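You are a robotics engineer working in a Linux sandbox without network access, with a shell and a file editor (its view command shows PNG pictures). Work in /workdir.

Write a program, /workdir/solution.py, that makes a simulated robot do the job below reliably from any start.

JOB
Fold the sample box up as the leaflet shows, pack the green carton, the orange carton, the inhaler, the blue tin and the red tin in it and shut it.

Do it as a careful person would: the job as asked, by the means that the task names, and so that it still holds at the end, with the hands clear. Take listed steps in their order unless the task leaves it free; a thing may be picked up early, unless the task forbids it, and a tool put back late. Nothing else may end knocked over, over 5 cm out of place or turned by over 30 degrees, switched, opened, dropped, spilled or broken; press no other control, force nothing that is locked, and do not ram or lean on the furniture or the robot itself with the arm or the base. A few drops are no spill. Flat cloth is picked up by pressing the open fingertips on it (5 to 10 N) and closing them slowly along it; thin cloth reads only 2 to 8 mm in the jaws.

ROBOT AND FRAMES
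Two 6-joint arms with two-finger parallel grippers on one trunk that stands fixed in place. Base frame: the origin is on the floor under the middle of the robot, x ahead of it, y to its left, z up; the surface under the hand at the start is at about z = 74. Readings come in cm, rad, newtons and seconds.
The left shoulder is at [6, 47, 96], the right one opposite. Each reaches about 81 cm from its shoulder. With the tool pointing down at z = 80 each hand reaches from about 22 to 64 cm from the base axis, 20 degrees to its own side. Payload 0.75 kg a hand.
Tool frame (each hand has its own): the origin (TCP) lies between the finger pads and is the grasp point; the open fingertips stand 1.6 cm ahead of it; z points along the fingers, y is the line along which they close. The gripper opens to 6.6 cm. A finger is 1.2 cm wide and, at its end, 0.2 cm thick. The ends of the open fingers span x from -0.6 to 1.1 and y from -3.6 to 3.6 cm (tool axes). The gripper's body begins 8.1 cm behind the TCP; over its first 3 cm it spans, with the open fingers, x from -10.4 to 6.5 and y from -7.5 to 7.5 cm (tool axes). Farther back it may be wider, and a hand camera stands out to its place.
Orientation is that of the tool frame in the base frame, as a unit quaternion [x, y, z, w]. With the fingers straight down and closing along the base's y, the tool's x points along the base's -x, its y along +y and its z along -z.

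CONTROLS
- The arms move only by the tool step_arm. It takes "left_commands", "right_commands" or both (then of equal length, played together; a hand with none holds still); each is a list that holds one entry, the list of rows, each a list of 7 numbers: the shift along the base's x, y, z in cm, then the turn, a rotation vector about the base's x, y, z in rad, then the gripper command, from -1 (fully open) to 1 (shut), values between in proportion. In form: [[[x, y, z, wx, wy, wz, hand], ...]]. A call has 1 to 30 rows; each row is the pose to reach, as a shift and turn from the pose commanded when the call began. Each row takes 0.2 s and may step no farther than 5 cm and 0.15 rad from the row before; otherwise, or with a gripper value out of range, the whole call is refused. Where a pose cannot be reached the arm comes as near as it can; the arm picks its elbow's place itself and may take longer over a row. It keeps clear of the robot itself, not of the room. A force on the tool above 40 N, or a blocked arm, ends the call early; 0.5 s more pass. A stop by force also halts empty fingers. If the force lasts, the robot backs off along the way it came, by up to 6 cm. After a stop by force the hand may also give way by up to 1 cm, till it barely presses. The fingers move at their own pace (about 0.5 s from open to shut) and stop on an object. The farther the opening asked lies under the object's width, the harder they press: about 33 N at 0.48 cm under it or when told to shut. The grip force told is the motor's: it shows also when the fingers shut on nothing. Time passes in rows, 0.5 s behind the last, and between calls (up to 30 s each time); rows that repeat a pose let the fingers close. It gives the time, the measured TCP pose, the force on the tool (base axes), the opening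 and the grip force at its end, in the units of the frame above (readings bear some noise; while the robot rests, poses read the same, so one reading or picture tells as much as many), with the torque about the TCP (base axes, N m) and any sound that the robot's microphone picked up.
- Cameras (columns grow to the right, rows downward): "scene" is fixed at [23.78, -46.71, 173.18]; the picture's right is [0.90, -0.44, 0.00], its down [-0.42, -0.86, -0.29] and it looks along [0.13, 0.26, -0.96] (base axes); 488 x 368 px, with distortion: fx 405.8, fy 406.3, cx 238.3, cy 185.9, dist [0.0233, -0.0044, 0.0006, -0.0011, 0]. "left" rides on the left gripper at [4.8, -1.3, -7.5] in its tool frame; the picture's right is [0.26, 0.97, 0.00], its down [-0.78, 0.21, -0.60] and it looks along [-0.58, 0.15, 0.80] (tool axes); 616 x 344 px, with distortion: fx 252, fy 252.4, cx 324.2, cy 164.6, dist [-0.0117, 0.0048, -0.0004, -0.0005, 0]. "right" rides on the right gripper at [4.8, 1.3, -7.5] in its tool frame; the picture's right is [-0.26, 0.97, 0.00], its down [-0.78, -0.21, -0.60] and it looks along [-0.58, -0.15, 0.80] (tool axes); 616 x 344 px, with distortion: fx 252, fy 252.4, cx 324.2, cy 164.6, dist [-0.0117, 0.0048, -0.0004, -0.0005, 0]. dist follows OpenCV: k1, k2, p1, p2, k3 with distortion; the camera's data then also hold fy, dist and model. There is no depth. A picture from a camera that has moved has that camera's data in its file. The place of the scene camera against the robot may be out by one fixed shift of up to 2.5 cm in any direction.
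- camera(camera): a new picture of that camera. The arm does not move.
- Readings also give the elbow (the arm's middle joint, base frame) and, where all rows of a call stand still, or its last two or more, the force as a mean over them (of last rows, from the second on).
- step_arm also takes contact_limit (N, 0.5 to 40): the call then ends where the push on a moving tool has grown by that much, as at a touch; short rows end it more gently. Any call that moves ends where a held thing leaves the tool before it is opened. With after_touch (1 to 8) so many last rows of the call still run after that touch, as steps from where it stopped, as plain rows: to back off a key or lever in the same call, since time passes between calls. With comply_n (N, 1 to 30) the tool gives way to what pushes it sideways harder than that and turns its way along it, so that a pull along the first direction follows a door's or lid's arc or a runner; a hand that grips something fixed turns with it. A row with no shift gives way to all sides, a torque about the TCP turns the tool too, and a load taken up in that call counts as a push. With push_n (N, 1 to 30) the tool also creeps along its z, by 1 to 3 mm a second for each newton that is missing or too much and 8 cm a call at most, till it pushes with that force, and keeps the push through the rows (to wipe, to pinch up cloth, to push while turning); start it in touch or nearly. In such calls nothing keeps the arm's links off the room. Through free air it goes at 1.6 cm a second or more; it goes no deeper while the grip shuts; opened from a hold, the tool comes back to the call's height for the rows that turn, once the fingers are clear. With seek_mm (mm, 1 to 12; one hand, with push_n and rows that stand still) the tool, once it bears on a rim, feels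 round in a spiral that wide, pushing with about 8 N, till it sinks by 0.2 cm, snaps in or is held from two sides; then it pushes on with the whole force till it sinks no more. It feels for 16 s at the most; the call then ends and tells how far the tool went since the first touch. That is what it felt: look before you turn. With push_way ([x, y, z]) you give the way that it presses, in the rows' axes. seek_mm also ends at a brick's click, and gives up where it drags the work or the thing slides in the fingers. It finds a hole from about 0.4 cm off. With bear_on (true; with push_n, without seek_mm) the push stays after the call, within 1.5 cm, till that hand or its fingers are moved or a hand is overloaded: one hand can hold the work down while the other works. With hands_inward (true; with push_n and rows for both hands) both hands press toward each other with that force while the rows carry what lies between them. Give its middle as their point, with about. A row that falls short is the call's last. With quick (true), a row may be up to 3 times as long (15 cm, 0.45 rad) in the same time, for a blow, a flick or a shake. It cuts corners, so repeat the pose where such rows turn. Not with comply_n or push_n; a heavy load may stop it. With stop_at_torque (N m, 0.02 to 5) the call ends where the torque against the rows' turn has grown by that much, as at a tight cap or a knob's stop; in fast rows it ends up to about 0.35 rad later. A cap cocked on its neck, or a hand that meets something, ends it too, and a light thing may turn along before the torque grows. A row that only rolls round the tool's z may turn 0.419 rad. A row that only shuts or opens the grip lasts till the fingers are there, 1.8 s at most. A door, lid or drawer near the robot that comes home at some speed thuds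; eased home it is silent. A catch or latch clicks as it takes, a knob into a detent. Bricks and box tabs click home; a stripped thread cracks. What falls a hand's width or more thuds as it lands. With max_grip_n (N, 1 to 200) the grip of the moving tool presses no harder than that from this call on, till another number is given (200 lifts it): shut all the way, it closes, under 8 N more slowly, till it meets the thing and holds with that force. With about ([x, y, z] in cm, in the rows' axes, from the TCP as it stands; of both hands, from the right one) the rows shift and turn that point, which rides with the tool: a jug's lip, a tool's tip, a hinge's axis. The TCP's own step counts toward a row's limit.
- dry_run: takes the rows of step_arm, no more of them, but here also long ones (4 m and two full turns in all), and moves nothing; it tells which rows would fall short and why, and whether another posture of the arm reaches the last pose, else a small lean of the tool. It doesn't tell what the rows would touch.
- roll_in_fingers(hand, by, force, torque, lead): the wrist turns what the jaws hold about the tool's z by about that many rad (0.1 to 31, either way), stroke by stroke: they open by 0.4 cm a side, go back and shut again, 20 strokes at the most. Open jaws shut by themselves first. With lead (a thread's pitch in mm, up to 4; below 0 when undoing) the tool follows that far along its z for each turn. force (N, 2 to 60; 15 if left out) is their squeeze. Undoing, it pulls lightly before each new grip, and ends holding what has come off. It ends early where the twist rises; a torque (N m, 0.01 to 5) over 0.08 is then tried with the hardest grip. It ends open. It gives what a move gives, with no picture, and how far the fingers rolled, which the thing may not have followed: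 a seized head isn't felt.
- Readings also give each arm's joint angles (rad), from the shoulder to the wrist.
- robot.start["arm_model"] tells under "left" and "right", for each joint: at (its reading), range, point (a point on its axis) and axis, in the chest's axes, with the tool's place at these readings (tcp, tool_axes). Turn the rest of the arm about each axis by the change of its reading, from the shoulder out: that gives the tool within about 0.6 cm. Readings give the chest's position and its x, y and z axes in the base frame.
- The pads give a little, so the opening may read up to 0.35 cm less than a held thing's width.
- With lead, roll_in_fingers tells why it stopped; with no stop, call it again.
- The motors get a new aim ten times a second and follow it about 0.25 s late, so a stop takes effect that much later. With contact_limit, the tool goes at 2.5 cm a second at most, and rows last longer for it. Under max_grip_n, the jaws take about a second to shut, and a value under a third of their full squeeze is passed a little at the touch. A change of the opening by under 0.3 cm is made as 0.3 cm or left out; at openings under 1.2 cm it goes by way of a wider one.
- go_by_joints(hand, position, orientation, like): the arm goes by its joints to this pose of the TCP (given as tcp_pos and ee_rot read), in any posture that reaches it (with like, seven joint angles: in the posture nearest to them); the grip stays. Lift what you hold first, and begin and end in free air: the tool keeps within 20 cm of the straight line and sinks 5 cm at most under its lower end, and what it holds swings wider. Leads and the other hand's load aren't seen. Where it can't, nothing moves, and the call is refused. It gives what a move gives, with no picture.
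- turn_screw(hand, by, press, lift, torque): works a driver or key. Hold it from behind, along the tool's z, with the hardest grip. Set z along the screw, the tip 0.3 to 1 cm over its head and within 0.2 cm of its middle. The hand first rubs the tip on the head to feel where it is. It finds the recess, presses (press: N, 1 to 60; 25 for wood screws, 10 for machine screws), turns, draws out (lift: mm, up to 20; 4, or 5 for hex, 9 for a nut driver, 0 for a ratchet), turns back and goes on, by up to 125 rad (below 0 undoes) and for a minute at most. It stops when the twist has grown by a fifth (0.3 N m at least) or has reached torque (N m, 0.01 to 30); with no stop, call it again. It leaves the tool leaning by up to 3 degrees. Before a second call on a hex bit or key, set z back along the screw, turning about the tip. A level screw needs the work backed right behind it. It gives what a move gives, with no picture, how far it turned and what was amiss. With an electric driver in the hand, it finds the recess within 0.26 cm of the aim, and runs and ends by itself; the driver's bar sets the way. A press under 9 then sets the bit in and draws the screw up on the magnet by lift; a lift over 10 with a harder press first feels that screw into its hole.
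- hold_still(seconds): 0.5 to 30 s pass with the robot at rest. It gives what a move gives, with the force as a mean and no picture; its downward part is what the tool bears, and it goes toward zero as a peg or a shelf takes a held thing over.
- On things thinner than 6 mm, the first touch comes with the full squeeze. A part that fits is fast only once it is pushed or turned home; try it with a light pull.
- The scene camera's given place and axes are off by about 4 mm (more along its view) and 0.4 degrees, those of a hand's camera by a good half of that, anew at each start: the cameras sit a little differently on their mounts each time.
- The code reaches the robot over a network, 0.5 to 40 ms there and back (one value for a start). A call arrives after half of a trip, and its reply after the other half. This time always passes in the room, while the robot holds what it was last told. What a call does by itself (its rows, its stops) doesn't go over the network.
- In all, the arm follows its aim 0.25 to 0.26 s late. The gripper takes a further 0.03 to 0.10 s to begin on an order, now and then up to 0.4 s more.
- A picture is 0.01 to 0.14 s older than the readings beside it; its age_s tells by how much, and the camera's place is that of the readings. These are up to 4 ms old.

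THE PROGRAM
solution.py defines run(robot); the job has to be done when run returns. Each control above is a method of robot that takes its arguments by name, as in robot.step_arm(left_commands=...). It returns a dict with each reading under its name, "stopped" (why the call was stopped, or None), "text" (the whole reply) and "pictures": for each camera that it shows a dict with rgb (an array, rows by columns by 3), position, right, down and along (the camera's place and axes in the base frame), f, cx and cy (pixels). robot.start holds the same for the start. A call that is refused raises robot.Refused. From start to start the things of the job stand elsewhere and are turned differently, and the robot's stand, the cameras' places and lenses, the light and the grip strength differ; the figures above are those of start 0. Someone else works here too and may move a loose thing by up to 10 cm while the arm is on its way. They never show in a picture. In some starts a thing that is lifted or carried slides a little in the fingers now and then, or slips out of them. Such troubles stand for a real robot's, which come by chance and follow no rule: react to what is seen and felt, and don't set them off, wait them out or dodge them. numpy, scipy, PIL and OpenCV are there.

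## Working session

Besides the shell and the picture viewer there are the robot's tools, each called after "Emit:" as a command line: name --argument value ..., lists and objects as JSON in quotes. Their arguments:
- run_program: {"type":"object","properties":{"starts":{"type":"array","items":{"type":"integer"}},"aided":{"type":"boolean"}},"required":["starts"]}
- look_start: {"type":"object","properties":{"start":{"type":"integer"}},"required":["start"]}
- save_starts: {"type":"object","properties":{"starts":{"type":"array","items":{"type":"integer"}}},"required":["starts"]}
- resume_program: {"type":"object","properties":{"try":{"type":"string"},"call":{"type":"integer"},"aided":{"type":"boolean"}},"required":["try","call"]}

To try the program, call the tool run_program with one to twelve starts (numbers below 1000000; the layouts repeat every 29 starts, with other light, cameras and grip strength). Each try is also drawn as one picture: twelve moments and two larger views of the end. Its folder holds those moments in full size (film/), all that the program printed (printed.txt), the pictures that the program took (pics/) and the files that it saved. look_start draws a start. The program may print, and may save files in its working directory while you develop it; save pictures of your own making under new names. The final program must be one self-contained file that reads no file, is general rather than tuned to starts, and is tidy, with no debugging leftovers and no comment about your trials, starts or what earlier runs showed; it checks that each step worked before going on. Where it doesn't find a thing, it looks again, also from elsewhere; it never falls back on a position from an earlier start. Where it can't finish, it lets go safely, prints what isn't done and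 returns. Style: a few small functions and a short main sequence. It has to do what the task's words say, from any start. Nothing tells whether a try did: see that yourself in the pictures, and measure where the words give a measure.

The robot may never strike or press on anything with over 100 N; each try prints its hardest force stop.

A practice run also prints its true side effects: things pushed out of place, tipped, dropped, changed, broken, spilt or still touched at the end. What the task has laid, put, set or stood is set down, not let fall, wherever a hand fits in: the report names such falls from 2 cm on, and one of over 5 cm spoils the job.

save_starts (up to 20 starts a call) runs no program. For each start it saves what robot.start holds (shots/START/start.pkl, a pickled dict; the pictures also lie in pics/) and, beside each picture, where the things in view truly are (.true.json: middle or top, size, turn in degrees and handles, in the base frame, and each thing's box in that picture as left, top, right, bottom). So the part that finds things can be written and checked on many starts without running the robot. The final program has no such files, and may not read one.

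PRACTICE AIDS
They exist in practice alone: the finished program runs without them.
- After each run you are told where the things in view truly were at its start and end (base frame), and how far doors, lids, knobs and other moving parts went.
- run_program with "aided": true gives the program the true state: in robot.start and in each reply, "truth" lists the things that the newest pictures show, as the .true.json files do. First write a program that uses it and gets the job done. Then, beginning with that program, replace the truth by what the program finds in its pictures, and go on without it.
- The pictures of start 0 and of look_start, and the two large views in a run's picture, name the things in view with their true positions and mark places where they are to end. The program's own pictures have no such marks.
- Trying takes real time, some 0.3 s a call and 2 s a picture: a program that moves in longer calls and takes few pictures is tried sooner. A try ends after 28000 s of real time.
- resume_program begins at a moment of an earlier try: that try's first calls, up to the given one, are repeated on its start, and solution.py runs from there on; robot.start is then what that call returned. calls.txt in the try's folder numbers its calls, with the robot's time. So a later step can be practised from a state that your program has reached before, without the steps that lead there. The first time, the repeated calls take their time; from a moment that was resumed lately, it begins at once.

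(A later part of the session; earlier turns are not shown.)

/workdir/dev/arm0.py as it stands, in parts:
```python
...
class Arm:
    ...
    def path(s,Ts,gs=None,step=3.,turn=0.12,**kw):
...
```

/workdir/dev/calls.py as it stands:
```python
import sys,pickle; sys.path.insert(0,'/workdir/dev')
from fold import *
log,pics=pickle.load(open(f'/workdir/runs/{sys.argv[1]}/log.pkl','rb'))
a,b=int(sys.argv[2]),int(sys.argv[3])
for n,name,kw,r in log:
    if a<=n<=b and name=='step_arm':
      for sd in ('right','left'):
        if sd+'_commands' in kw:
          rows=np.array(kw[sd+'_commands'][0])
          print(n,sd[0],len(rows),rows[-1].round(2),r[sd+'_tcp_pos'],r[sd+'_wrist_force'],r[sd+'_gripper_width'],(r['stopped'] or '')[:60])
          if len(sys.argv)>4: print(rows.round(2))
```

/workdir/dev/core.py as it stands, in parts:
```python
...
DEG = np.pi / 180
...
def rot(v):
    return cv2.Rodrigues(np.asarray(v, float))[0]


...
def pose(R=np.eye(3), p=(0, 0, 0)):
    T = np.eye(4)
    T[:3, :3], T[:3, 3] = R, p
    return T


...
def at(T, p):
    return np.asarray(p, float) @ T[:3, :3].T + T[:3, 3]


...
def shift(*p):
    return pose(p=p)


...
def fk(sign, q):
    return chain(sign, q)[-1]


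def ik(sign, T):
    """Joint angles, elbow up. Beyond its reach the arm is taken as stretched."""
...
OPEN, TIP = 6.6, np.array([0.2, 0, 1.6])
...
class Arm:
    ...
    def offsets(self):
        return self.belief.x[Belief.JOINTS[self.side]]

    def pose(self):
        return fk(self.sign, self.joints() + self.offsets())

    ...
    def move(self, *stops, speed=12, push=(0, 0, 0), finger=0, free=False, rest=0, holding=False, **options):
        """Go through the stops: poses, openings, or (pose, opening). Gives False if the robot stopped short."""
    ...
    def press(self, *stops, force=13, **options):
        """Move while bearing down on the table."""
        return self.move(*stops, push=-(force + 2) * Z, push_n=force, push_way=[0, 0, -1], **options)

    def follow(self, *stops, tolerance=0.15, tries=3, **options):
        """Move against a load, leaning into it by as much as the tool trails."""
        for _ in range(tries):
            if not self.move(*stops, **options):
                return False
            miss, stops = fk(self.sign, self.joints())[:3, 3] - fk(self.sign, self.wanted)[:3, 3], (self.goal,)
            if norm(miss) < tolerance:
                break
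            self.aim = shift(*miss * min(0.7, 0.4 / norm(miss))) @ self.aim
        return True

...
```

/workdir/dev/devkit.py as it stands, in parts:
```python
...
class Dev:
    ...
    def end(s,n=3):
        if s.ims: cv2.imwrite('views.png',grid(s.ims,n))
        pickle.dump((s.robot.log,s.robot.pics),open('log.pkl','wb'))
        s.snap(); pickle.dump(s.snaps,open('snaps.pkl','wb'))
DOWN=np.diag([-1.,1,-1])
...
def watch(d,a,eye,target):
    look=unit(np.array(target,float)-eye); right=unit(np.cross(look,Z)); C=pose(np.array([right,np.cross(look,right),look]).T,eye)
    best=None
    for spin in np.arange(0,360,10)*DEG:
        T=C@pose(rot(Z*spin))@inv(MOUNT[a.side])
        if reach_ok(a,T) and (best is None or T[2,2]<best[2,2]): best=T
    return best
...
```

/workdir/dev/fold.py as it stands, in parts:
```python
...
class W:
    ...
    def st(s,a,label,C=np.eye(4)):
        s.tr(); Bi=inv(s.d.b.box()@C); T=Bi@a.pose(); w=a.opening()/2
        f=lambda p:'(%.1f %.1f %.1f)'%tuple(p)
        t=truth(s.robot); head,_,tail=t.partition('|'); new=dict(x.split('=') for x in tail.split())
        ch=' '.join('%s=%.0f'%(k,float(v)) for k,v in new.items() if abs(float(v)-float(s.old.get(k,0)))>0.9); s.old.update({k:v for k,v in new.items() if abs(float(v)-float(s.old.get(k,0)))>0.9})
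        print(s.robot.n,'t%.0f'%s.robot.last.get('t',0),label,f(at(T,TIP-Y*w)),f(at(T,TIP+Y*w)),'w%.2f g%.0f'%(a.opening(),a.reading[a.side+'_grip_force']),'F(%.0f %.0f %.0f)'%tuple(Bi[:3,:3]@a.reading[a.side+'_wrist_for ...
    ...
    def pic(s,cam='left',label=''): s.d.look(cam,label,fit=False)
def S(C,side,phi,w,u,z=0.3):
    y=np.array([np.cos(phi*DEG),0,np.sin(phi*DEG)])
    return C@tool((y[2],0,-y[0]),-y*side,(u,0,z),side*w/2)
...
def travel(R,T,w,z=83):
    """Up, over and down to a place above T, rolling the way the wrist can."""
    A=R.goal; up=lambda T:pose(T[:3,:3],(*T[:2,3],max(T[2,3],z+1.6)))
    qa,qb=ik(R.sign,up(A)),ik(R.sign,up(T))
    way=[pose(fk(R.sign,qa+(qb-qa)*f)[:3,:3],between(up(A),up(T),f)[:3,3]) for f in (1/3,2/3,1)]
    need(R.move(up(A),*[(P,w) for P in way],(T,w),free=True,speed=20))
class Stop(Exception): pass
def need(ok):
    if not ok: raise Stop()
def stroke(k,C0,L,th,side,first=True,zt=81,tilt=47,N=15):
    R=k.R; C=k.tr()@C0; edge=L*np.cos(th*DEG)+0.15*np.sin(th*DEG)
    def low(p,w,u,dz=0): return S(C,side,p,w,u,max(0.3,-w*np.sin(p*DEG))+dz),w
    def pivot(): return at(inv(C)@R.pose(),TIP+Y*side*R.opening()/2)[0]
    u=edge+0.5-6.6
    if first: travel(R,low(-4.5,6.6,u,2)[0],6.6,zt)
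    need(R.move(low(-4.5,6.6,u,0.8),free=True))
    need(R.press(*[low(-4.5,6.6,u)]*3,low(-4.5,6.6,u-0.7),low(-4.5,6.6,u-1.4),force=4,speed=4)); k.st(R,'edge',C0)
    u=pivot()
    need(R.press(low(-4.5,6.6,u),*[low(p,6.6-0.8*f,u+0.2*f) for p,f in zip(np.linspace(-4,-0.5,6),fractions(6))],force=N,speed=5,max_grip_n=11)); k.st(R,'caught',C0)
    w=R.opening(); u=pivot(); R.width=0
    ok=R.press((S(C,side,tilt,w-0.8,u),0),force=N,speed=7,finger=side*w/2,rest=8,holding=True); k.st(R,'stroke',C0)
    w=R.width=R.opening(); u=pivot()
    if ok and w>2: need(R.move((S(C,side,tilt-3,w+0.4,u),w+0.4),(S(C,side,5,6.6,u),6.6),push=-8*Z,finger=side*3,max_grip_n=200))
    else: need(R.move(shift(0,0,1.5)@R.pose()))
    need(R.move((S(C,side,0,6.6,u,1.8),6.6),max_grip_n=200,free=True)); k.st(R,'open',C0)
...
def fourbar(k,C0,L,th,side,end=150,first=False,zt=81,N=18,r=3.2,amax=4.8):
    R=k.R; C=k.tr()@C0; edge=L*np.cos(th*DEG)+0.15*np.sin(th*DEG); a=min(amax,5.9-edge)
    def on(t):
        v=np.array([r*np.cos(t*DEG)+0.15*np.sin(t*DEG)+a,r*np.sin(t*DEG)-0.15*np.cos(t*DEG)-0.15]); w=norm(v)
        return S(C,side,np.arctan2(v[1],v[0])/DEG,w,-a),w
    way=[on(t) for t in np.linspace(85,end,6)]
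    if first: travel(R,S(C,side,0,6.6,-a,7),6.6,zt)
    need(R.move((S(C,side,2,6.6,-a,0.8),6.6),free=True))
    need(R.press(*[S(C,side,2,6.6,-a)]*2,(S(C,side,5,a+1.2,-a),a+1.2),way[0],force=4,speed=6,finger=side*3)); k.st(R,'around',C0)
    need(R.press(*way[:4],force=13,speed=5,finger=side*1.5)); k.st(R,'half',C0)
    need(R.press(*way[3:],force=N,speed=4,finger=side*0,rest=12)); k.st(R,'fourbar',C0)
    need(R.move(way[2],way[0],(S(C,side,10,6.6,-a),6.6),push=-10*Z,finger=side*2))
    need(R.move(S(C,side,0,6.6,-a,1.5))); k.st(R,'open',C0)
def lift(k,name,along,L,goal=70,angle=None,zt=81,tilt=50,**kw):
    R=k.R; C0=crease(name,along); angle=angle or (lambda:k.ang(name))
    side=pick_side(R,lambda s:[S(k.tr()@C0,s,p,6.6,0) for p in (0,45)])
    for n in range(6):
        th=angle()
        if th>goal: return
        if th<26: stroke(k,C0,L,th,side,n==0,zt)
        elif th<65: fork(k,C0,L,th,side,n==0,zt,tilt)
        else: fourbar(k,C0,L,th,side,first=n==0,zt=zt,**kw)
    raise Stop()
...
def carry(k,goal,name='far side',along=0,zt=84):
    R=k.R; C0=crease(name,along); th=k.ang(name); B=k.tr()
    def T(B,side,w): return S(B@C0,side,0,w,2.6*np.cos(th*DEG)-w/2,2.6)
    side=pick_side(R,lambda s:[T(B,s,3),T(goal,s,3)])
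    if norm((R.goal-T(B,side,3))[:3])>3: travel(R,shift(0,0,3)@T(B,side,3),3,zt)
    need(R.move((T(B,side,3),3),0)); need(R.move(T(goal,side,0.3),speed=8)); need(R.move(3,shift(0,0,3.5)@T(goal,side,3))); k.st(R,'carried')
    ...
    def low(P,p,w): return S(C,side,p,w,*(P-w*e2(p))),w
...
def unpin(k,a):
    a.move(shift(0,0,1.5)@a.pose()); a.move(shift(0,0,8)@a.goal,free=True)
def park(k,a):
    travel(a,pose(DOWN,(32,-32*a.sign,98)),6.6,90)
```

Emit:
resume_program --try "060_start5" --call 313 --aided true

```text
start 5: the program ran to its end; ended at 474 s after 15 calls; force stops 1, the hardest at 40 N; side effects: none; picture: runs/061_start5/film.png
truly, at the start (base frame, cm): sample box middle [37.1, -15.0, 74.1], turned -174.0 degrees; green carton middle [53.1, 24.6, 75.8], turned -61.0 degrees; sample box inside top [37.1, -15.2, 74.3], turned -174.0 degrees; orange carton middle [47.3, 21.4, 75.8], turned -61.0 degrees; inhaler middle [41.5, 17.7, 75.8], turned -61.0 degrees; blue tin middle [33.6, 18.1, 75.8], turned -61.0 degrees; red tin middle [37.1, 11.6, 75.8], turned -61.0 degrees; sample box front wall middle [36.0, -5.5, 74.1], turned to -0.0 degrees (shut 90.0, open 0.0); sample box wall top middle [35.7, -2.7, 74.1], turned to -0.0 degrees (shut 90.0, open 0.0); sample box inner wall middle [35.4, 0.0, 74.1], turned to 0.0 degrees (shut 90.0, open 0.0); sample box right front ear middle [24.5, -6.6, 74.1], turned to -0.0 degrees (shut 90.0, open 0.0); sample box right side middle [25.5, -16.3, 74.1], turned to 0.0 degrees (shut 90.0, open 0.0); sample box left front ear middle [47.5, -4.1, 74.1], turned to -0.0 degrees (shut 90.0, open 0.0); sample box left side middle [48.6, -13.8, 74.1], turned to 0.0 degrees (shut 90.0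, open 0.0); sample box back wall middle [38.2, -24.6, 74.1], turned to -0.0 degrees (shut 90.0, open 0.0); sample box right back ear middle [26.6, -25.8, 74.1], turned to 0.0 degrees (shut 90.0, open 0.0)
truly, at the end (base frame, cm): sample box middle [28.0, -9.3, 74.2], turned -172.0 degrees; green carton middle [53.1, 24.6, 75.8], turned -61.0 degrees; sample box inside top [28.0, -9.5, 74.3], turned -172.0 degrees; inhaler middle [41.5, 17.7, 75.8], turned -61.0 degrees; blue tin middle [33.6, 18.1, 75.8], turned -61.0 degrees; sample box lid flap middle [31.9, -36.4, 74.2], turned to -0.2 degrees (shut 90.0, open 0.0); sample box lid middle [30.7, -27.8, 74.2], turned to 0.1 degrees (shut 90.0, open 0.0); sample box right lid wing middle [20.3, -29.6, 74.2], turned to 1.4 degrees (shut 90.0, open 0.0); sample box left lid wing middle [41.2, -26.6, 74.2], turned to 1.0 degrees (shut 90.0, open 0.0); sample box back wall middle [29.4, -18.8, 74.2], turned to -0.0 degrees (shut 90.0, open 0.0); sample box wall top middle [27.0, -2.5, 79.1], turned to 81.9 degrees (shut 90.0, open 0.0); sample box right back ear middle [22.5, -18.2, 76.7], turned to 65.1 degrees (shut 90.0, open 0.0); sample box left back ear middle [35.7, -16.0, 76.7], turned to 69.6 degrees (shut 90.0, open 0.0); sample box left side middle [37.1, -8.0, 76.6], turned to 88.7 degrees (shut 90.0, open 0.0); sample box inner wall middle [27.1, -2.9, 76.7], turned to 97.2 degrees (shut 90.0, open 0.0); sample box front wall middle [27.0, -2.2, 76.6], turned to 89.5 degrees (shut 90.0, open 0.0)
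truly, parts that move: sample box front wall turns from 90 (shut) to 0 (open) degrees: -0 at the start, -0 to 90.5 on the way, 89.5 at the end; sample box wall top turns from 90 (shut) to 0 (open) degrees: -0 at the start, -0 to 81.9 on the way, 81.9 at the end; sample box inner wall turns from 90 (shut) to 0 (open) degrees: 0 at the start, 0 to 108.4 on the way, 97.2 at the end; sample box right front ear turns from 90 (shut) to 0 (open) degrees: -0 at the start, -0 to -0 on the way, -0 at the end; sample box right side turns from 90 (shut) to 0 (open) degrees: 0 at the start, 0 to 89.1 on the way, 89 at the end; sample box left front ear turns from 90 (shut) to 0 (open) degrees: -0 at the start, -0 to -0 on the way, -0 at the end; sample box left side turns from 90 (shut) to 0 (open) degrees: 0 at the start, 0 to 89.6 on the way, 88.7 at the end; sample box back wall turns from 90 (shut) to 0 (open) degrees: -0 at the start, -0.1 to 5.2 on the way, -0 at the end
```

```bash
cd /workdir; r=$(ls -d runs/* | tail -1); cat $r/log.txt; python dev/calls.py 061_start5 313 330
```

```text
resumed at 313
321 t468 carried (19.1 -5.1 6.1) (16.2 -4.8 6.1) w3.00 g0 F(2 2 -5) [28.0, -9.3, 74.2] 8  front=90 top=82 inner=97 FS=89 FBE=70 FW=1 NBE=65
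unseen flap
  ! 328 stopped in row 3 (right hand): the force on the tool passed its limit at 40 N (t []
STOP
314 l 19 [ 5.5   1.82 10.42 -0.22 -0.33 -1.75 -1.  ] [35.81, 1.05, 94.68] [8.2, -12.1, 0.6] 6.6 
315 r 2 [ 0.95  1.42  4.29  0.06 -0.03 -0.01  0.09] [29.7, -10.4, 77.91] [1.8, 3.0, -5.8] 2.99 
316 r 4 [-0.02 -0.14  8.17 -0.01  0.    0.01  0.09] [29.61, -10.55, 86.06] [0.2, 0.9, -6.3] 2.99 
318 r 29 [ 8.7   2.68 -6.1   0.06 -0.98  2.95  0.09] [40.69, -8.84, 81.35] [6.0, -1.6, 5.1] 2.99 
319 r 5 [-0.51  0.48 -3.04 -0.    0.    0.03  1.  ] [41.57, -8.26, 80.39] [2.6, -10.0, 23.0] 0.0 
320 r 6 [ 8.01 -4.8   0.44  0.01 -0.    0.01  1.  ] [45.96, -11.99, 78.07] [-9.9, -7.8, 2.2] 0.0 
321 r 4 [ 0.3   0.26  5.39  0.02 -0.03  0.    0.09] [46.04, -11.97, 81.75] [1.6, 2.0, -5.3] 3.0 
326 r 15 [-15.3  -23.86  -6.42   0.01   0.11  -1.44  -1.  ] [31.23, -35.22, 77.81] [2.4, 0.7, 3.4] 6.6 
327 r 1 [ 0.72  0.01 -0.99  0.   -0.01 -0.01 -1.  ] [31.44, -35.33, 76.67] [-2.8, -1.2, 2.8] 6.6 
328 r 5 [-0.77  0.89 -1.15 -0.01  0.02 -0.   -1.  ] [31.41, -35.48, 75.86] [-2.3, 1.2, 1.7] 6.57 stopped in row 3 (right hand): the force on the tool passed 
```

View /workdir/runs/061_start5/film.png

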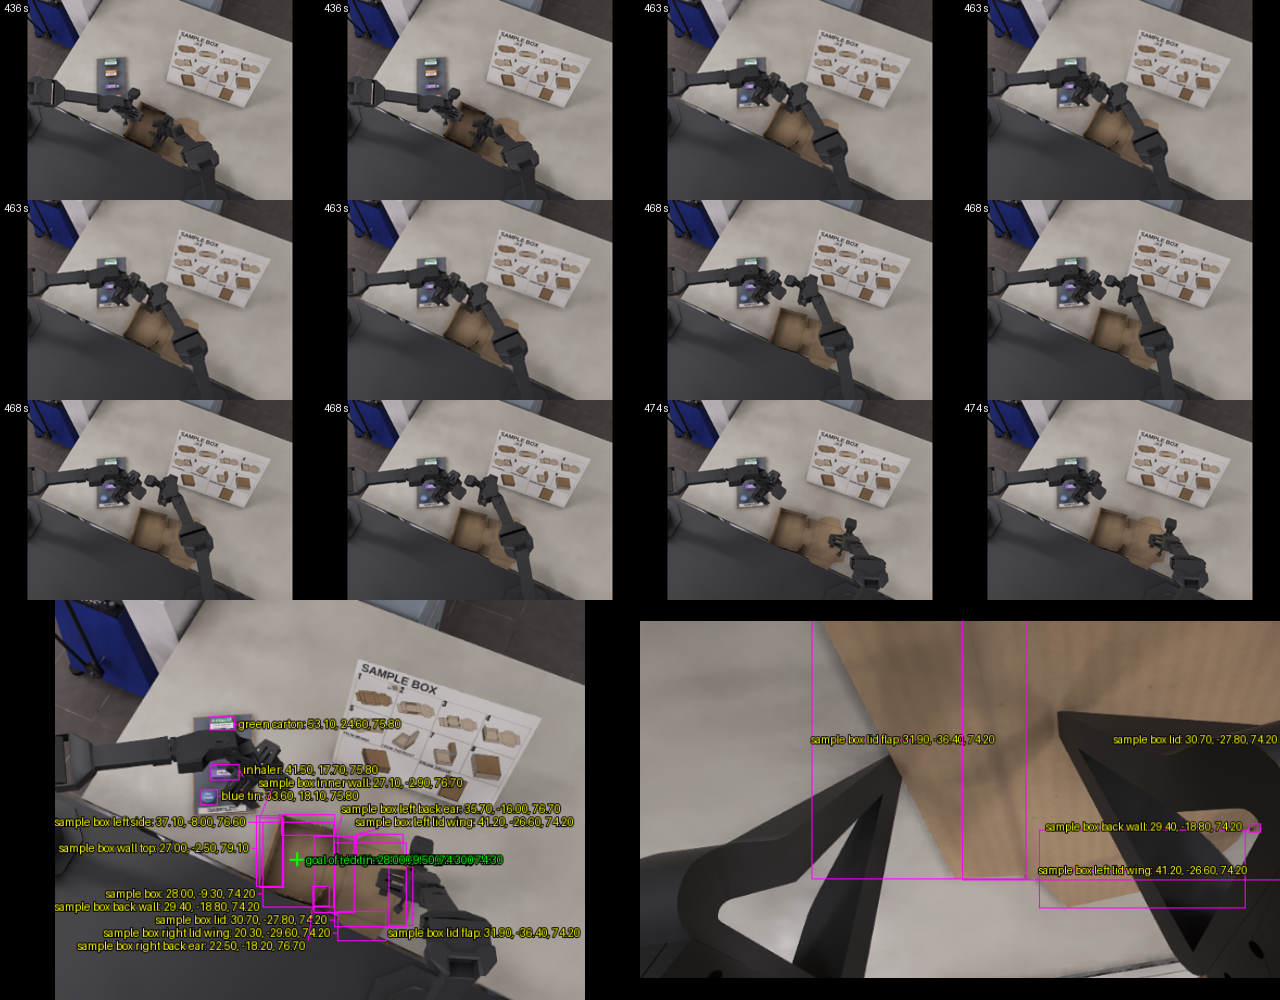

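```bash
cd /workdir; cat dev/calls.py; python - <<'E'
import pickle,numpy as np,sys
sys.path.insert(0,'dev')
from devkit import *
log,pics=pickle.load(open('runs/061_start5/log.pkl','rb'))
sn=pickle.load(open('runs/061_start5/snaps.pkl','rb'))
for n,name,kw,r in log:
    b=[t for t in r.get('truth') or [] if t['name']=='sample box']
    print(n,name,[ (t['centre'],t['yaw']) for t in b],{k:v for k,v in kw.items() if 'commands' not in k})
    if n in(318,319,328):
        print(np.array(kw['right_commands'][0])[-6:])
    print('   ',r['right_tcp_pos'],r['right_wrist_force'], sn[n]['x'][32:35] if n in sn else '')
print(sn[313]['K'], sn[313]['x'][:6]/DEG)
E
```

```text
import sys,pickle; sys.path.insert(0,'/workdir/dev')
from fold import *
log,pics=pickle.load(open(f'/workdir/runs/{sys.argv[1]}/log.pkl','rb'))
a,b=int(sys.argv[2]),int(sys.argv[3])
for n,name,kw,r in log:
    if a<=n<=b and name=='step_arm':
      for sd in ('right','left'):
        if sd+'_commands' in kw:
          rows=np.array(kw[sd+'_commands'][0])
          print(n,sd[0],len(rows),rows[-1].round(2),r[sd+'_tcp_pos'],r[sd+'_wrist_force'],r[sd+'_gripper_width'],(r['stopped'] or '')[:60])
          if len(sys.argv)>4: print(rows.round(2))
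314 step_arm [([29.6, -6.8, 74.1], 179.0)] {}
    [29.66, -10.39, 76.29] [0.2, 1.9, 16.9] [-0.02 30.12 -6.74]
315 step_arm [([29.6, -7.0, 74.1], 179.0)] {}
    [29.7, -10.4, 77.91] [1.8, 3.0, -5.8] [-0.02 30.12 -6.74]
316 step_arm [([29.6, -7.0, 74.1], 179.0)] {}
    [29.61, -10.55, 86.06] [0.2, 0.9, -6.3] [-0.02 30.12 -6.74]
318 step_arm [([29.6, -7.0, 74.1], 179.0)] {}
[[ 7.7   2.48 -1.26  0.02 -0.96  2.58  0.09]
 [ 8.09  2.61 -1.26  0.03 -0.97  2.7   0.09]
 [ 8.47  2.75 -1.26  0.04 -0.98  2.83  0.09]
 [ 8.86  2.88 -1.26  0.06 -0.99  2.95  0.09]
 [ 8.69  2.68 -3.9   0.06 -0.98  2.95  0.09]
 [ 8.7   2.68 -6.1   0.06 -0.98  2.95  0.09]]
    [40.69, -8.84, 81.35] [6.0, -1.6, 5.1] [-0.02 30.12 -6.94]
319 step_arm [([31.0, -6.5, 77.1], 178.0)] {}
[[-0.52  0.48 -1.53 -0.    0.    0.03  0.09]
 [-0.51  0.48 -3.04 -0.    0.    0.03  0.09]
 [-0.51  0.48 -3.04 -0.    0.    0.03  0.09]
 [-0.51  0.48 -3.04 -0.    0.    0.03  0.55]
 [-0.51  0.48 -3.04 -0.    0.    0.03  1.  ]]
    [41.57, -8.26, 80.39] [2.6, -10.0, 23.0] [-0.02 30.12 -6.94]
320 step_arm [([28.0, -9.3, 74.2], -172.0)] {}
    [45.96, -11.99, 78.07] [-9.9, -7.8, 2.2] [-0.02 30.12 -6.94]
321 step_arm [([28.0, -9.3, 74.2], -172.0)] {}
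    [46.04, -11.97, 81.75] [1.6, 2.0, -5.3] [ 0.14 28.52 -9.25]
326 step_arm [([28.0, -9.3, 74.2], -172.0)] {}
    [31.23, -35.22, 77.81] [2.4, 0.7, 3.4] [ 0.14 28.52 -9.25]
327 step_arm [([28.0, -9.3, 74.2], -172.0)] {}
    [31.44, -35.33, 76.67] [-2.8, -1.2, 2.8] [ 0.14 28.52 -9.25]
328 step_arm [([28.0, -9.3, 74.2], -172.0)] {'push_n': 4, 'push_way': [0, 0, -1]}
[[-0.44 -0.36 -1.1  -0.01  0.02 -0.01 -1.  ]
 [-0.59 -0.42 -1.14 -0.01  0.02 -0.01 -1.  ]
 [-0.58 -0.43 -1.14 -0.01  0.02 -0.   -1.  ]
 [-0.67  0.23 -1.14 -0.01  0.02 -0.   -1.  ]
 [-0.77  0.89 -1.15 -0.01  0.02 -0.   -1.  ]]
    [31.41, -35.48, 75.86] [-2.3, 1.2, 1.7] [ 0.14 28.52 -9.25]
[[ 1.   -0.    0.    0.5 ]
 [ 0.    1.    0.   -0.02]
 [-0.   -0.    1.    0.  ]
 [ 0.    0.    0.    1.  ]] [ 0.37 -0.1   0.28 -1.06 -2.69  1.2 ]
```

```bash
cd /workdir; python - <<'E'
import pickle,numpy as np,sys
sys.path.insert(0,'dev')
from devkit import *
log,pics=pickle.load(open('runs/061_start5/log.pkl','rb'))
sn=pickle.load(open('runs/061_start5/snaps.pkl','rb'))
for n,name,kw,r in log:
    if n>=316:
        s=sn[n]; x=s['x']
        q=np.delete(r['right_joint angles'],2)
        T=fk(1,q+x[:6]); G=fk(1,s['R']['wanted']+x[:6]); w=r['right_gripper_width']/2
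        print(n,'tips',at(T,TIP-Y*w),at(T,TIP+Y*w),'goal',at(G,TIP),'dq',(q-s['R']['wanted'])/DEG,'q',q, r['stopped'])
E
```

```text
316 tips [28.78 -9.55 84.69] [31.77 -9.57 84.7 ] goal [30.24 -9.64 84.19] dq [ 0.   -0.63 -0.21 -0.82  0.4   1.37] q [0.79 0.26 2.1  0.99 0.55 1.55] None
318 tips [42.75 -8.63 79.71] [39.77 -8.34 79.68] goal [39.29 -7.1  79.6 ] dq [-2.54  0.12 -0.43 -0.26 -0.1   2.08] q [ 0.83  0.76  1.24  0.01  1.18 -0.66] None
319 tips [42.18 -7.76 78.79] [42.18 -7.76 78.79] goal [39.29 -7.1  76.6 ] dq [-2.32 -1.45 -1.79 -1.46  0.42  0.19] q [ 0.83  0.78  1.23 -0.01  1.13 -0.69] None
320 tips [ 46.57 -11.65  76.37] [ 46.57 -11.65  76.37] goal [ 46.97 -12.    76.6 ] dq [ 0.61  0.28 -0.05 -0.14  0.05 -0.98] q [ 0.71  0.88  1.13  0.02  1.19 -0.9 ] None
321 tips [ 48.18 -11.56  80.08] [ 45.19 -11.65  80.07] goal [ 46.97 -12.    80.1 ] dq [ 0.61 -0.06  0.16 -0.26 -0.29 -1.09] q [ 0.71  0.81  1.11  0.01  1.25 -0.9 ] None
326 tips [ 32.29 -38.26  75.86] [ 31.17 -31.77  76.39] goal [ 32.31 -35.51  76.26] dq [ 1.26 -0.08  0.69  0.41 -0.55 -0.76] q [0.37 0.25 2.37 0.18 0.56 0.04] None
327 tips [ 32.44 -38.39  74.72] [ 31.35 -31.9   75.26] goal [ 32.31 -35.51  75.06] dq [ 0.86 -0.15  0.58  0.55 -0.53 -1.03] q [0.36 0.29 2.37 0.2  0.52 0.02] None
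328 tips [ 32.43 -38.49  73.91] [ 31.41 -32.02  74.44] goal [ 31.92 -35.25  74.18] dq [0. 0. 0. 0. 0. 0.] q [0.36 0.32 2.37 0.2  0.49 0.02] stopped in row 3 (right hand): the force on the tool passed its limit at 40 N (the readings are from after the stop); the commanded pose is now the measured one
```

```bash
cd /workdir; python - <<'E'
import re
s=open('dev/core.py').read()
s=s.replace('''    def follow(self,''','''    def land(self, T, force=4, finger=0):
        """Let the fingertips sink gently onto what lies under them at T."""
        if not (self.move(shift(0, 0, 0.7) @ T, free=True) and self.press(self.goal, force=force, finger=finger, rest=4)):
            return False
        self.aim, self.wanted = shift(0, 0, -0.7) @ self.aim, ik(self.sign, T) - self.offsets()
        return True

    def follow(self,''')
open('dev/core.py','w').write(s)
s=open('dev/fold.py').read()
s=s.replace('''    need(R.move(low(-4.5,6.6,u,0.8),free=True))
    need(R.press(*[low(-4.5,6.6,u)]*3,low''','''    need(R.move(low(-4.5,6.6,u,1.2),free=True)); need(R.land(low(-4.5,6.6,u)[0])); k.st(R,'landed',C0)
    need(R.press(low''')
s=s.replace('''    need(R.move((S(C,side,2,6.6,-a,0.8),6.6),free=True))
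    need(R.press(*[S(C,side,2,6.6,-a)]*2,(S''','''    need(R.move((S(C,side,2,6.6,-a,1.5),6.6),free=True)); need(R.land(S(C,side,2,6.6,-a),finger=side*3))
    need(R.press((S''')
open('dev/fold.py','w').write(s)
E
cat > solution.py <<'E'
import sys; sys.path.insert(0,'/workdir/dev')
from fold import *
def run(robot):
    k=W(robot,'060_start5')
    try:
        park(k,k.L)
        unpin(k,k.R); k.pic('scene')
        carry(k,pose(rot(Z*0*DEG),(37.8,-12,74)))
        travel(k.R,pose(DOWN,(38,-36,90)),6.6,86)
        travel(k.L,watch(k.d,k.L,np.array([36,3,102.]),(38,-30,74)),6.6,92); k.pic()
        lift(k,'flap',0,3.99,goal=44,zt=82,tilt=10); k.pic()
        for n in ('far wing','near wing'):
            lift(k,n,-20.1,4.06,goal=90,zt=81,end=172,r=2.8,N=13); k.pic()
        k.pic('scene')
    except Stop: print('STOP')
    finally: k.d.end()
E
python dev/mock.py 060_start5 313 | tail -5
```

```text
mock ok; calls 383 t 577
```

Emit:
resume_program --try "060_start5" --call 313 --aided true

```text
start 5: the program ran to its end; ended at 534 s after 41 calls; force stops 0; side effects: none; picture: runs/062_start5/film.png
truly, at the start (base frame, cm): sample box middle [37.1, -15.0, 74.1], turned -174.0 degrees; green carton middle [53.1, 24.6, 75.8], turned -61.0 degrees; sample box inside top [37.1, -15.2, 74.3], turned -174.0 degrees; orange carton middle [47.3, 21.4, 75.8], turned -61.0 degrees; inhaler middle [41.5, 17.7, 75.8], turned -61.0 degrees; blue tin middle [33.6, 18.1, 75.8], turned -61.0 degrees; red tin middle [37.1, 11.6, 75.8], turned -61.0 degrees; sample box front wall middle [36.0, -5.5, 74.1], turned to -0.0 degrees (shut 90.0, open 0.0); sample box wall top middle [35.7, -2.7, 74.1], turned to -0.0 degrees (shut 90.0, open 0.0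); sample box inner wall middle [35.4, 0.0, 74.1], turned to 0.0 degrees (shut 90.0, open 0.0); sample box right front ear middle [24.5, -6.6, 74.1], turned to -0.0 degrees (shut 90.0, open 0.0); sample box right side middle [25.5, -16.3, 74.1], turned to 0.0 degrees (shut 90.0, open 0.0); sample box left front ear middle [47.5, -4.1, 74.1], turned to -0.0 degrees (shut 90.0, open 0.0); sample box left side middle [48.6, -13.8, 74.1], turned to 0.0 degrees (shut 90.0, open 0.0); sample box back wall middle [38.2, -24.6, 74.1], turned to -0.0 degrees (shut 90.0, open 0.0); sample box right back ear middle [26.6, -25.8, 74.1], turned to 0.0 degrees (shut 90.0, open 0.0)
truly, at the end (base frame, cm): sample box middle [38.4, -2.1, 74.2], turned -180.0 degrees; green carton middle [53.1, 24.6, 75.8], turned -61.0 degrees; sample box inside top [38.4, -2.2, 74.3], turned -180.0 degrees; orange carton middle [47.3, 21.4, 75.8], turned -61.0 degrees; blue tin middle [33.6, 18.1, 75.8], turned -61.0 degrees; red tin middle [37.1, 11.6, 75.8], turned -61.0 degrees; sample box lid flap middle [38.5, -29.2, 75.1], turned to 26.9 degrees (shut 90.0, open 0.0); sample box lid middle [38.4, -20.8, 74.2], turned to 0.0 degrees (shut 90.0, open 0.0); sample box right lid wing middle [27.9, -21.1, 74.2], turned to 1.1 degrees (shut 90.0, open 0.0); sample box left lid wing middle [49.0, -21.1, 74.2], turned to 1.0 degrees (shut 90.0, open 0.0); sample box back wall middle [38.4, -11.7, 74.2], turned to -0.0 degrees (shut 90.0, open 0.0); sample box wall top middle [38.4, 4.8, 79.1], turned to 82.0 degrees (shut 90.0, open 0.0); sample box right side middle [29.2, -2.1, 76.6], turned to 88.9 degrees (shut 90.0, open 0.0); sample box right back ear middle [31.7, -10.1, 76.6], turned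 to 65.0 degrees (shut 90.0, open 0.0); sample box inner wall middle [38.4, 4.4, 76.7], turned to 97.1 degrees (shut 90.0, open 0.0); sample box left back ear middle [45.0, -9.8, 76.6], turned to 69.3 degrees (shut 90.0, open 0.0)
truly, parts that move: sample box front wall turns from 90 (shut) to 0 (open) degrees: -0 at the start, -0 to 89.5 on the way, 89.5 at the end; sample box wall top turns from 90 (shut) to 0 (open) degrees: -0 at the start, -0 to 82 on the way, 82 at the end; sample box inner wall turns from 90 (shut) to 0 (open) degrees: 0 at the start, 0 to 97.2 on the way, 97.1 at the end; sample box right front ear turns from 90 (shut) to 0 (open) degrees: -0 at the start, -0 to -0 on the way, -0 at the end; sample box right side turns from 90 (shut) to 0 (open) degrees: 0 at the start, 0 to 89 on the way, 88.9 at the end; sample box left front ear turns from 90 (shut) to 0 (open) degrees: -0 at the start, -0 to -0 on the way, -0 at the end; sample box left side turns from 90 (shut) to 0 (open) degrees: 0 at the start, 0 to 89.5 on the way, 89.5 at the end; sample box back wall turns from 90 (shut) to 0 (open) degrees: -0 at the start, -0 to 0.3 on the way, -0 at the end
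```

```bash
cd /workdir; r=$(ls -d runs/* | tail -1); echo $r; cat $r/log.txt
```

```text
runs/062_start5
resumed at 313
321 t467 carried (11.0 0.0 6.1) (8.0 -0.0 6.1) w2.99 g0 F(2 2 -5) [37.1, -12.0, 74.2] 0  front=90 top=82 inner=97 FS=90 FBE=70 FW=1 NS=89 NBE=65
328 t480 landed (4.6 -0.4 -0.1) (-2.0 -0.4 0.4) w6.60 g0 F(1 -2 13) [37.1, -12.0, 74.2] 0  NW=1
329 t481 edge (4.3 -0.4 -0.1) (-2.3 -0.3 0.4) w6.60 g0 F(8 -6 10) [37.1, -12.0, 74.2] 0  
330 t483 caught (4.1 -0.5 0.2) (-2.0 -0.5 0.2) w6.15 g11 F(0 -4 18) [37.1, -12.0, 74.2] 0  flap=4
331 t487 stroke (-0.0 -0.6 2.0) (-0.7 -0.7 1.3) w0.94 g0 F(1 -1 2) [37.1, -12.3, 74.2] 0  flap=26
333 t490 open (5.9 0.0 2.3) (-0.7 0.1 2.3) w6.59 g0 F(-1 8 -4) [37.1, -12.3, 74.2] 0  
335 t493 forked (3.2 -0.0 1.2) (1.3 -0.0 1.2) w1.89 g24 F(6 -9 19) [37.7, -10.6, 74.2] -1  flap=40
336 t496 bent (2.9 0.0 1.7) (1.1 0.0 1.4) w1.87 g24 F(7 -9 25) [37.7, -10.6, 74.2] -1  flap=50
337 t498 open (3.7 -0.4 1.1) (0.7 -0.4 1.3) w3.02 g0 F(-2 7 -2) [37.7, -10.5, 74.1] -1  flap=27
339 t501 forked (3.0 0.1 1.2) (1.2 0.1 1.2) w1.85 g24 F(6 -8 17) [38.1, -8.8, 74.2] -1  flap=42
340 t504 bent (2.8 0.2 1.7) (0.9 0.2 1.4) w1.85 g24 F(6 -10 23) [38.1, -8.8, 74.2] -1  flap=52
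  ! 341 stopped in row 4 (right hand): the held thing left the tool; the commanded pose  []
342 t508 open (3.9 0.4 1.7) (0.9 0.4 1.9) w3.04 g0 F(-2 4 -2) [37.9, -8.5, 74.1] -1  flap=27
344 t512 forked (3.2 0.6 1.4) (1.6 0.6 1.4) w1.64 g26 F(7 -8 14) [38.1, -6.4, 74.2] -1  flap=38
345 t515 bent (3.0 0.5 1.9) (1.4 0.5 1.6) w1.62 g26 F(5 -9 22) [38.1, -6.4, 74.2] 0  flap=47
346 t516 open (4.2 0.0 1.3) (1.2 0.1 1.6) w3.00 g0 F(-2 7 -5) [37.9, -6.2, 74.1] 0  flap=27
348 t521 forked (3.0 0.3 1.4) (1.4 0.3 1.4) w1.62 g26 F(6 -7 16) [38.2, -4.2, 74.2] 0  flap=41
349 t524 bent (2.7 0.4 1.9) (1.1 0.4 1.6) w1.62 g26 F(7 -8 21) [38.2, -4.2, 74.2] 0  flap=51
350 t525 open (4.1 0.0 1.2) (1.1 0.0 1.5) w3.03 g0 F(-3 7 -5) [38.1, -4.0, 74.2] 0  flap=27
352 t529 forked (3.0 0.3 1.4) (1.4 0.3 1.4) w1.62 g26 F(7 -8 16) [38.4, -2.1, 74.2] 0  flap=42
353 t532 bent (2.8 0.3 1.9) (1.2 0.3 1.6) w1.62 g26 F(6 -10 23) [38.4, -2.1, 74.2] 0  flap=52
354 t534 open (3.7 -0.2 1.2) (0.8 -0.2 1.5) w2.96 g0 F(-3 7 -4) [38.4, -2.1, 74.2] 0  flap=27
STOP
```

```bash
cd /workdir; cat runs/047_start5/log.txt | head -40; echo; cat runs/055_start5/log.txt | head -50
```

```text
resumed at 62
unseen near side
128 t112 edge (-1.8 0.5 0.6) (4.8 0.5 0.1) w6.60 g0 F(3 5 2) [39.7, -15.0, 74.2] 0  
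129 t114 caught (-1.4 0.5 0.3) (4.7 0.5 0.3) w6.12 g8 F(5 9 19) [39.7, -15.0, 74.1] 0  NS=2
130 t117 stroke (0.1 0.7 1.2) (0.9 0.7 2.1) w1.16 g0 F(4 4 3) [39.5, -15.0, 74.1] 0  NS=20
132 t120 open (0.1 -0.2 2.8) (6.7 -0.2 2.8) w6.60 g0 F(-5 -8 -5) [39.5, -15.0, 74.1] 0  
134 t123 edge (-2.3 0.5 0.7) (4.2 0.4 0.2) w6.60 g0 F(4 5 2) [39.6, -15.0, 74.2] 0  
135 t126 caught (-2.0 0.6 0.3) (4.2 0.5 0.3) w6.19 g11 F(5 6 16) [39.6, -15.0, 74.1] 0  NS=22
136 t129 stroke (-0.3 0.4 0.6) (2.3 0.4 3.4) w3.80 g9 F(9 8 18) [40.1, -15.0, 74.1] -1  NS=78
138 t132 open (-0.4 -0.2 2.2) (6.2 -0.2 2.2) w6.60 g0 F(-5 -7 -5) [40.2, -15.0, 74.1] -1  NS=38
140 t135 forked (-0.3 -0.1 0.8) (-0.1 -0.1 0.8) w0.20 g27 F(4 5 3) [40.1, -14.9, 74.2] 0  NS=88
141 t140 bent (-0.7 -0.1 0.9) (-0.5 -0.1 1.0) w0.20 g28 F(8 5 4) [40.1, -15.1, 74.3] 0 tilt 1  NS=137 NFE=-3 NBE=-3
142 t142 open (-1.4 -0.1 1.2) (1.6 -0.0 0.9) w3.00 g0 F(-6 -7 -5) [39.8, -15.2, 74.2] -1  NS=76 NFE=-1 NBE=-1
146 t147 touch (-7.8 4.8 0.4) (-11.3 10.4 0.8) w6.60 g0 F(0 -0 7) [39.9, -15.3, 74.1] -1  NFE=2
148 t155 swept (-7.6 4.3 0.4) (-7.3 4.6 0.4) w0.47 g5 F(-0 -1 11) [39.7, -15.5, 74.2] -4  NS=65 NFE=142
150 t158 back (-7.6 4.6 0.3) (-7.1 8.9 0.8) w4.26 g0 F(-6 -5 12) [39.4, -15.8, 74.1] -2  NFE=80
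151 t159 up (-7.0 5.3 7.6) (-6.5 9.5 8.1) w4.26 g0 F(1 1 -5) [39.3, -15.9, 74.1] -2  FS=74
154 t163 touch (8.9 5.0 0.4) (12.9 10.2 0.8) w6.57 g1 F(-1 -0 4) [38.2, -16.7, 74.2] 2  FS=59 FFE=-1
156 t171 swept (8.4 5.2 0.3) (8.0 5.6 0.4) w0.55 g10 F(-5 -0 14) [39.2, -17.7, 74.2] 10  FFE=130
158 t174 back (8.4 5.1 0.3) (8.6 9.4 0.8) w4.32 g0 F(-4 -2 9) [39.2, -17.9, 74.1] 9  FFE=73
159 t176 up (8.9 5.4 7.9) (9.3 9.8 8.4) w4.37 g0 F(6 3 -5) [39.2, -18.0, 74.2] 9  
162 t180 touch (13.9 -9.8 0.9) (9.6 -4.8 0.5) w6.58 g0 F(3 1 4) [37.4, -18.1, 75.0] 8 tilt 6  back=2 FS=14 FW=1
164 t188 swept (9.2 -4.5 0.4) (9.3 -4.3 0.3) w0.20 g0 F(-6 -5 15) [37.2, -18.6, 74.1] 7  FS=5
166 t191 back (8.9 -9.1 0.8) (9.2 -4.7 0.3) w4.52 g0 F(11 3 7) [37.5, -18.2, 74.1] 8  
167 t192 up (9.2 -9.0 8.4) (9.5 -4.5 7.9) w4.54 g0 F(0 1 -5) [37.5, -18.2, 74.1] 8  FS=24
unseen near side
173 t196 touch (-12.1 -9.5 0.8) (-7.8 -4.6 0.4) w6.58 g0 F(0 1 4) [37.7, -18.1, 74.1] 9  
175 t204 swept (-7.3 -5.2 0.4) (-7.6 -4.9 0.3) w0.42 g3 F(4 0 15) [37.3, -18.1, 74.1] 12  back=0 NBE=137
177 t207 back (-7.7 -9.2 0.8) (-7.8 -4.7 0.3) w4.52 g0 F(2 2 12) [37.1, -17.8, 74.1] 11  FFE=71 NBE=77
178 t208 up (-7.4 -9.1 8.1) (-7.4 -4.5 7.6) w4.58 g0 F(-0 0 -6) [37.1, -17.8, 74.1] 11  

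resumed at 212
unseen far side
219 t291 carried (13.9 -5.8 6.2) (11.0 -6.7 6.2) w3.00 g0 F(1 1 -6) [35.6, -14.1, 74.2] -7  FS=84 FFE=69 FBE=70 FW=1
222 t298 edge (-1.5 0.2 0.6) (5.1 0.1 0.2) w6.60 g0 F(18 -7 7) [35.5, -14.5, 74.2] -7  NS=83 NFE=76
223 t301 caught (-1.1 0.0 0.3) (5.0 0.0 0.3) w6.12 g8 F(9 -4 17) [35.4, -14.6, 74.1] -7  top=2 inner=1
  ! 224 stopped in row 10 (right hand): the held thing left the tool; the commanded pose []
224 t303 stroke (0.0 -0.0 0.7) (2.4 -0.0 3.2) w3.45 g0 F(-3 2 0) [35.4, -15.2, 74.2] -6  top=10 inner=3
226 t306 open (0.6 -0.8 3.0) (7.2 -0.9 3.1) w6.58 g0 F(-14 8 2) [35.4, -15.2, 74.2] -6  
228 t309 edge (-1.7 0.1 0.6) (4.8 0.1 0.2) w6.60 g1 F(16 -7 4) [35.4, -15.2, 74.2] -6  
229 t316 caught (-1.5 -0.0 0.4) (4.7 0.1 0.4) w6.28 g10 F(10 -6 17) [35.4, -15.2, 74.1] -6  top=12 inner=4
230 t319 stroke (-0.1 -0.1 0.6) (3.1 -0.1 4.1) w4.75 g10 F(3 -1 16) [35.3, -16.0, 74.1] -5  top=49 inner=16
232 t322 open (-0.2 -0.4 2.0) (6.4 -0.4 2.1) w6.60 g0 F(-11 6 2) [35.3, -15.8, 74.2] -6  top=22 inner=4
234 t324 edge (-2.3 0.1 0.6) (4.3 0.1 0.2) w6.60 g0 F(16 -9 6) [35.3, -15.8, 74.2] -6  
235 t327 caught (-1.9 0.0 0.4) (4.0 0.1 0.3) w5.86 g2 F(12 -6 17) [35.3, -15.9, 74.1] -6  top=27 inner=6
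236 t331 stroke (-0.5 -0.0 0.6) (-0.3 -0.0 0.8) w0.29 g11 F(-3 1 14) [35.2, -16.4, 74.1] -5  top=122 inner=11 FFE=79 NFE=79
  ! 238 stopped in row 1 (right hand): the held thing left the tool; the commanded pose  []
239 t335 open (-0.8 0.1 2.6) (5.8 0.4 2.7) w6.60 g0 F(-13 6 3) [35.2, -15.6, 74.1] -7  top=64 inner=5 FFE=70 NFE=76 NBE=69
241 t339 around (-3.9 -0.2 0.5) (0.6 -0.2 3.5) w5.36 g0 F(4 -3 9) [35.2, -15.5, 74.2] -7  top=89 inner=7
242 t342 half (-3.8 -0.3 0.5) (-1.7 -0.2 2.9) w3.26 g0 F(6 -4 14) [35.0, -15.6, 74.2] -8  top=116 inner=11 FFE=72
243 t345 fourbar (-3.7 -0.3 0.5) (-2.6 -0.3 1.9) w1.76 g0 F(4 -2 21) [35.0, -15.6, 74.2] -8  top=141 FFE=90 NFE=90
245 t348 open (-3.6 -0.1 1.6) (3.0 -0.1 1.6) w6.57 g0 F(-10 5 2) [34.9, -15.8, 74.2] -8  top=78 inner=6 FFE=70 NS=82 NFE=77
249 t353 edge (-1.4 0.4 0.5) (5.2 0.3 0.1) w6.60 g1 F(13 -7 6) [34.9, -15.8, 74.2] -8  
250 t355 caught (-0.9 0.2 0.4) (5.1 0.2 0.3) w6.06 g7 F(10 -5 15) [34.8, -15.9, 74.1] -8  front=2 top=89
251 t359 stroke (0.3 0.0 0.6) (3.5 0.0 4.0) w4.63 g10 F(3 1 19) [34.7, -16.8, 74.1] -7  front=44 top=95 inner=2 FS=77 FFE=75 NS=80
253 t362 open (0.5 -0.1 2.2) (7.0 -0.3 2.2) w6.57 g0 F(-9 5 2) [34.7, -16.7, 74.2] -7  front=17 top=79 inner=6 FFE=70
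255 t364 edge (-2.0 0.4 0.6) (4.6 0.3 0.1) w6.60 g0 F(11 -7 4) [34.7, -16.7, 74.2] -7  
256 t366 caught (-1.7 0.3 0.3) (4.4 0.3 0.2) w6.08 g7 F(10 -5 15) [34.7, -16.8, 74.1] -7  front=21
257 t370 stroke (-0.0 0.4 0.5) (2.0 0.4 2.6) w2.92 g9 F(1 2 16) [34.5, -17.8, 74.1] -7  front=93 top=59 inner=4 FS=79 FFE=110 NFE=112
259 t373 open (-0.0 -0.2 1.6) (6.5 -0.2 1.6) w6.58 g0 F(-9 5 2) [34.4, -17.8, 74.2] -7  front=44 top=64 FS=81 FFE=77 NS=81 NFE=78
262 t376 roll (10.0 0.1 10.2) (15.7 0.1 13.5) w6.58 g0 F(9 -6 -4) [34.4, -17.8, 74.2] -7  
263 t377 roll (9.3 0.1 7.9) (15.0 0.1 11.2) w6.58 g0 F(1 -1 4) [34.4, -17.8, 74.2] -7  front=39 top=73 FFE=75 NFE=77
264 t378 roll (7.8 0.1 7.6) (13.4 0.1 10.9) w6.57 g0 F(8 -6 -3) [34.5, -17.9, 74.2] -7  front=43 top=84 inner=5 FS=79
265 t379 roll (6.3 0.1 6.9) (12.4 0.0 9.2) w6.57 g0 F(-6 5 4) [34.4, -18.3, 74.1] -7  front=51 top=92 inner=6 FFE=82 NS=80 NFE=81
266 t379 roll (5.9 0.1 6.5) (12.1 0.1 8.8) w6.55 g0 F(1 -1 6) [34.4, -18.3, 74.1] -7  front=56 top=93 FS=80 FFE=91 NS=81 NFE=89
267 t380 roll (5.9 0.1 6.5) (12.0 0.1 8.8) w6.55 g0 F(1 -0 7) [34.4, -18.3, 74.1] -7  
268 t381 roll (7.9 0.1 7.4) (14.4 0.1 8.6) w6.58 g0 F(-8 5 1) [34.4, -18.3, 74.1] -7  front=47 top=80 FFE=78 NFE=79
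269 t382 roll (8.5 0.1 9.9) (15.1 0.1 9.9) w6.58 g0 F(-9 5 0) [34.4, -18.3, 74.1] -7  
  ! 270  ['right hand out of reach, approached as far as the arm can: row 9 (row 9: joint 5 at its end (1 is at the shoulder); short by 1.4 cm and 0.14 rad)']
STOP
```

```bash
cd /workdir; sed -i 's/if th<26: stroke(k,C0,L,th,side,n==0,zt)/if th<35: stroke(k,C0,L,th,side,n==0,zt)/' dev/fold.py
cat > solution.py <<'E'
import sys; sys.path.insert(0,'/workdir/dev')
from fold import *
def run(robot):
    k=W(robot,'062_start5')
    try:
        lift(k,'flap',0,3.99,goal=40,zt=82,tilt=10); k.pic()
        for n in ('far wing','near wing'):
            lift(k,n,-20.1,4.06,goal=90,zt=81,end=172,r=2.8,N=13); k.pic()
        k.pic('scene')
    except Stop: print('STOP')
    finally: k.d.end()
E
```

```text
(no output)
```

Emit:
resume_program --try "062_start5" --call 333 --aided true

```text
start 5: the program ran to its end; ended at 543 s after 26 calls; force stops 1, the hardest at 40 N; side effects: none; picture: runs/063_start5/film.png
truly, at the start (base frame, cm): sample box middle [37.1, -15.0, 74.1], turned -174.0 degrees; green carton middle [53.1, 24.6, 75.8], turned -61.0 degrees; sample box inside top [37.1, -15.2, 74.3], turned -174.0 degrees; orange carton middle [47.3, 21.4, 75.8], turned -61.0 degrees; inhaler middle [41.5, 17.7, 75.8], turned -61.0 degrees; blue tin middle [33.6, 18.1, 75.8], turned -61.0 degrees; red tin middle [37.1, 11.6, 75.8], turned -61.0 degrees; sample box front wall middle [36.0, -5.5, 74.1], turned to -0.0 degrees (shut 90.0, open 0.0); sample box wall top middle [35.7, -2.7, 74.1], turned to -0.0 degrees (shut 90.0, open 0.0); sample box inner wall middle [35.4, 0.0, 74.1], turned to 0.0 degrees (shut 90.0, open 0.0); sample box right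 front ear middle [24.5, -6.6, 74.1], turned to -0.0 degrees (shut 90.0, open 0.0); sample box right side middle [25.5, -16.3, 74.1], turned to 0.0 degrees (shut 90.0, open 0.0); sample box left front ear middle [47.5, -4.1, 74.1], turned to -0.0 degrees (shut 90.0, open 0.0); sample box left side middle [48.6, -13.8, 74.1], turned to 0.0 degrees (shut 90.0, open 0.0); sample box back wall middle [38.2, -24.6, 74.1], turned to -0.0 degrees (shut 90.0, open 0.0); sample box right back ear middle [26.6, -25.8, 74.1], turned to 0.0 degrees (shut 90.0, open 0.0)
truly, at the end (base frame, cm): sample box middle [36.0, -12.1, 74.2], turned 174.0 degrees; green carton middle [53.1, 24.6, 75.8], turned -61.0 degrees; sample box inside top [35.9, -12.2, 74.3], turned 174.0 degrees; orange carton middle [47.3, 21.4, 75.8], turned -61.0 degrees; blue tin middle [33.6, 18.1, 75.8], turned -61.0 degrees; red tin middle [37.1, 11.6, 75.8], turned -61.0 degrees; sample box left lid wing middle [43.8, -32.1, 75.4], turned to 42.2 degrees (shut 90.0, open 0.0); sample box lid middle [33.9, -30.7, 74.1], turned to 0.1 degrees (shut 90.0, open 0.0); sample box lid flap middle [33.0, -38.1, 76.0], turned to 65.1 degrees (shut 90.0, open 0.0); sample box left back ear middle [41.6, -20.5, 76.6], turned to 69.6 degrees (shut 90.0, open 0.0); sample box back wall middle [34.9, -21.6, 74.2], turned to -0.1 degrees (shut 90.0, open 0.0); sample box wall top middle [36.7, -5.2, 79.1], turned to 82.0 degrees (shut 90.0, open 0.0); sample box inner wall middle [36.7, -5.6, 76.7], turned to 97.1 degrees (shut 90.0, open 0.0); sample box front wall middle [36.8, -4.9, 76.6], turned to 89.5 degrees (shut 90.0, open 0.0); sample box right back ear middle [28.4, -19.2, 76.6], turned to 65.0 degrees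 (shut 90.0, open 0.0); sample box left side middle [45.1, -13.1, 76.6], turned to 89.5 degrees (shut 90.0, open 0.0)
truly, parts that move: sample box front wall turns from 90 (shut) to 0 (open) degrees: -0 at the start, -0 to 89.5 on the way, 89.5 at the end; sample box wall top turns from 90 (shut) to 0 (open) degrees: -0 at the start, -0 to 82 on the way, 82 at the end; sample box inner wall turns from 90 (shut) to 0 (open) degrees: 0 at the start, 0 to 97.2 on the way, 97.1 at the end; sample box right front ear turns from 90 (shut) to 0 (open) degrees: -0 at the start, -0 to -0 on the way, -0 at the end; sample box right side turns from 90 (shut) to 0 (open) degrees: 0 at the start, 0 to 89 on the way, 89 at the end; sample box left front ear turns from 90 (shut) to 0 (open) degrees: -0 at the start, -0 to -0 on the way, -0 at the end; sample box left side turns from 90 (shut) to 0 (open) degrees: 0 at the start, 0 to 89.5 on the way, 89.5 at the end; sample box back wall turns from 90 (shut) to 0 (open) degrees: -0 at the start, -0.1 to 0.4 on the way, -0.1 at the end
```

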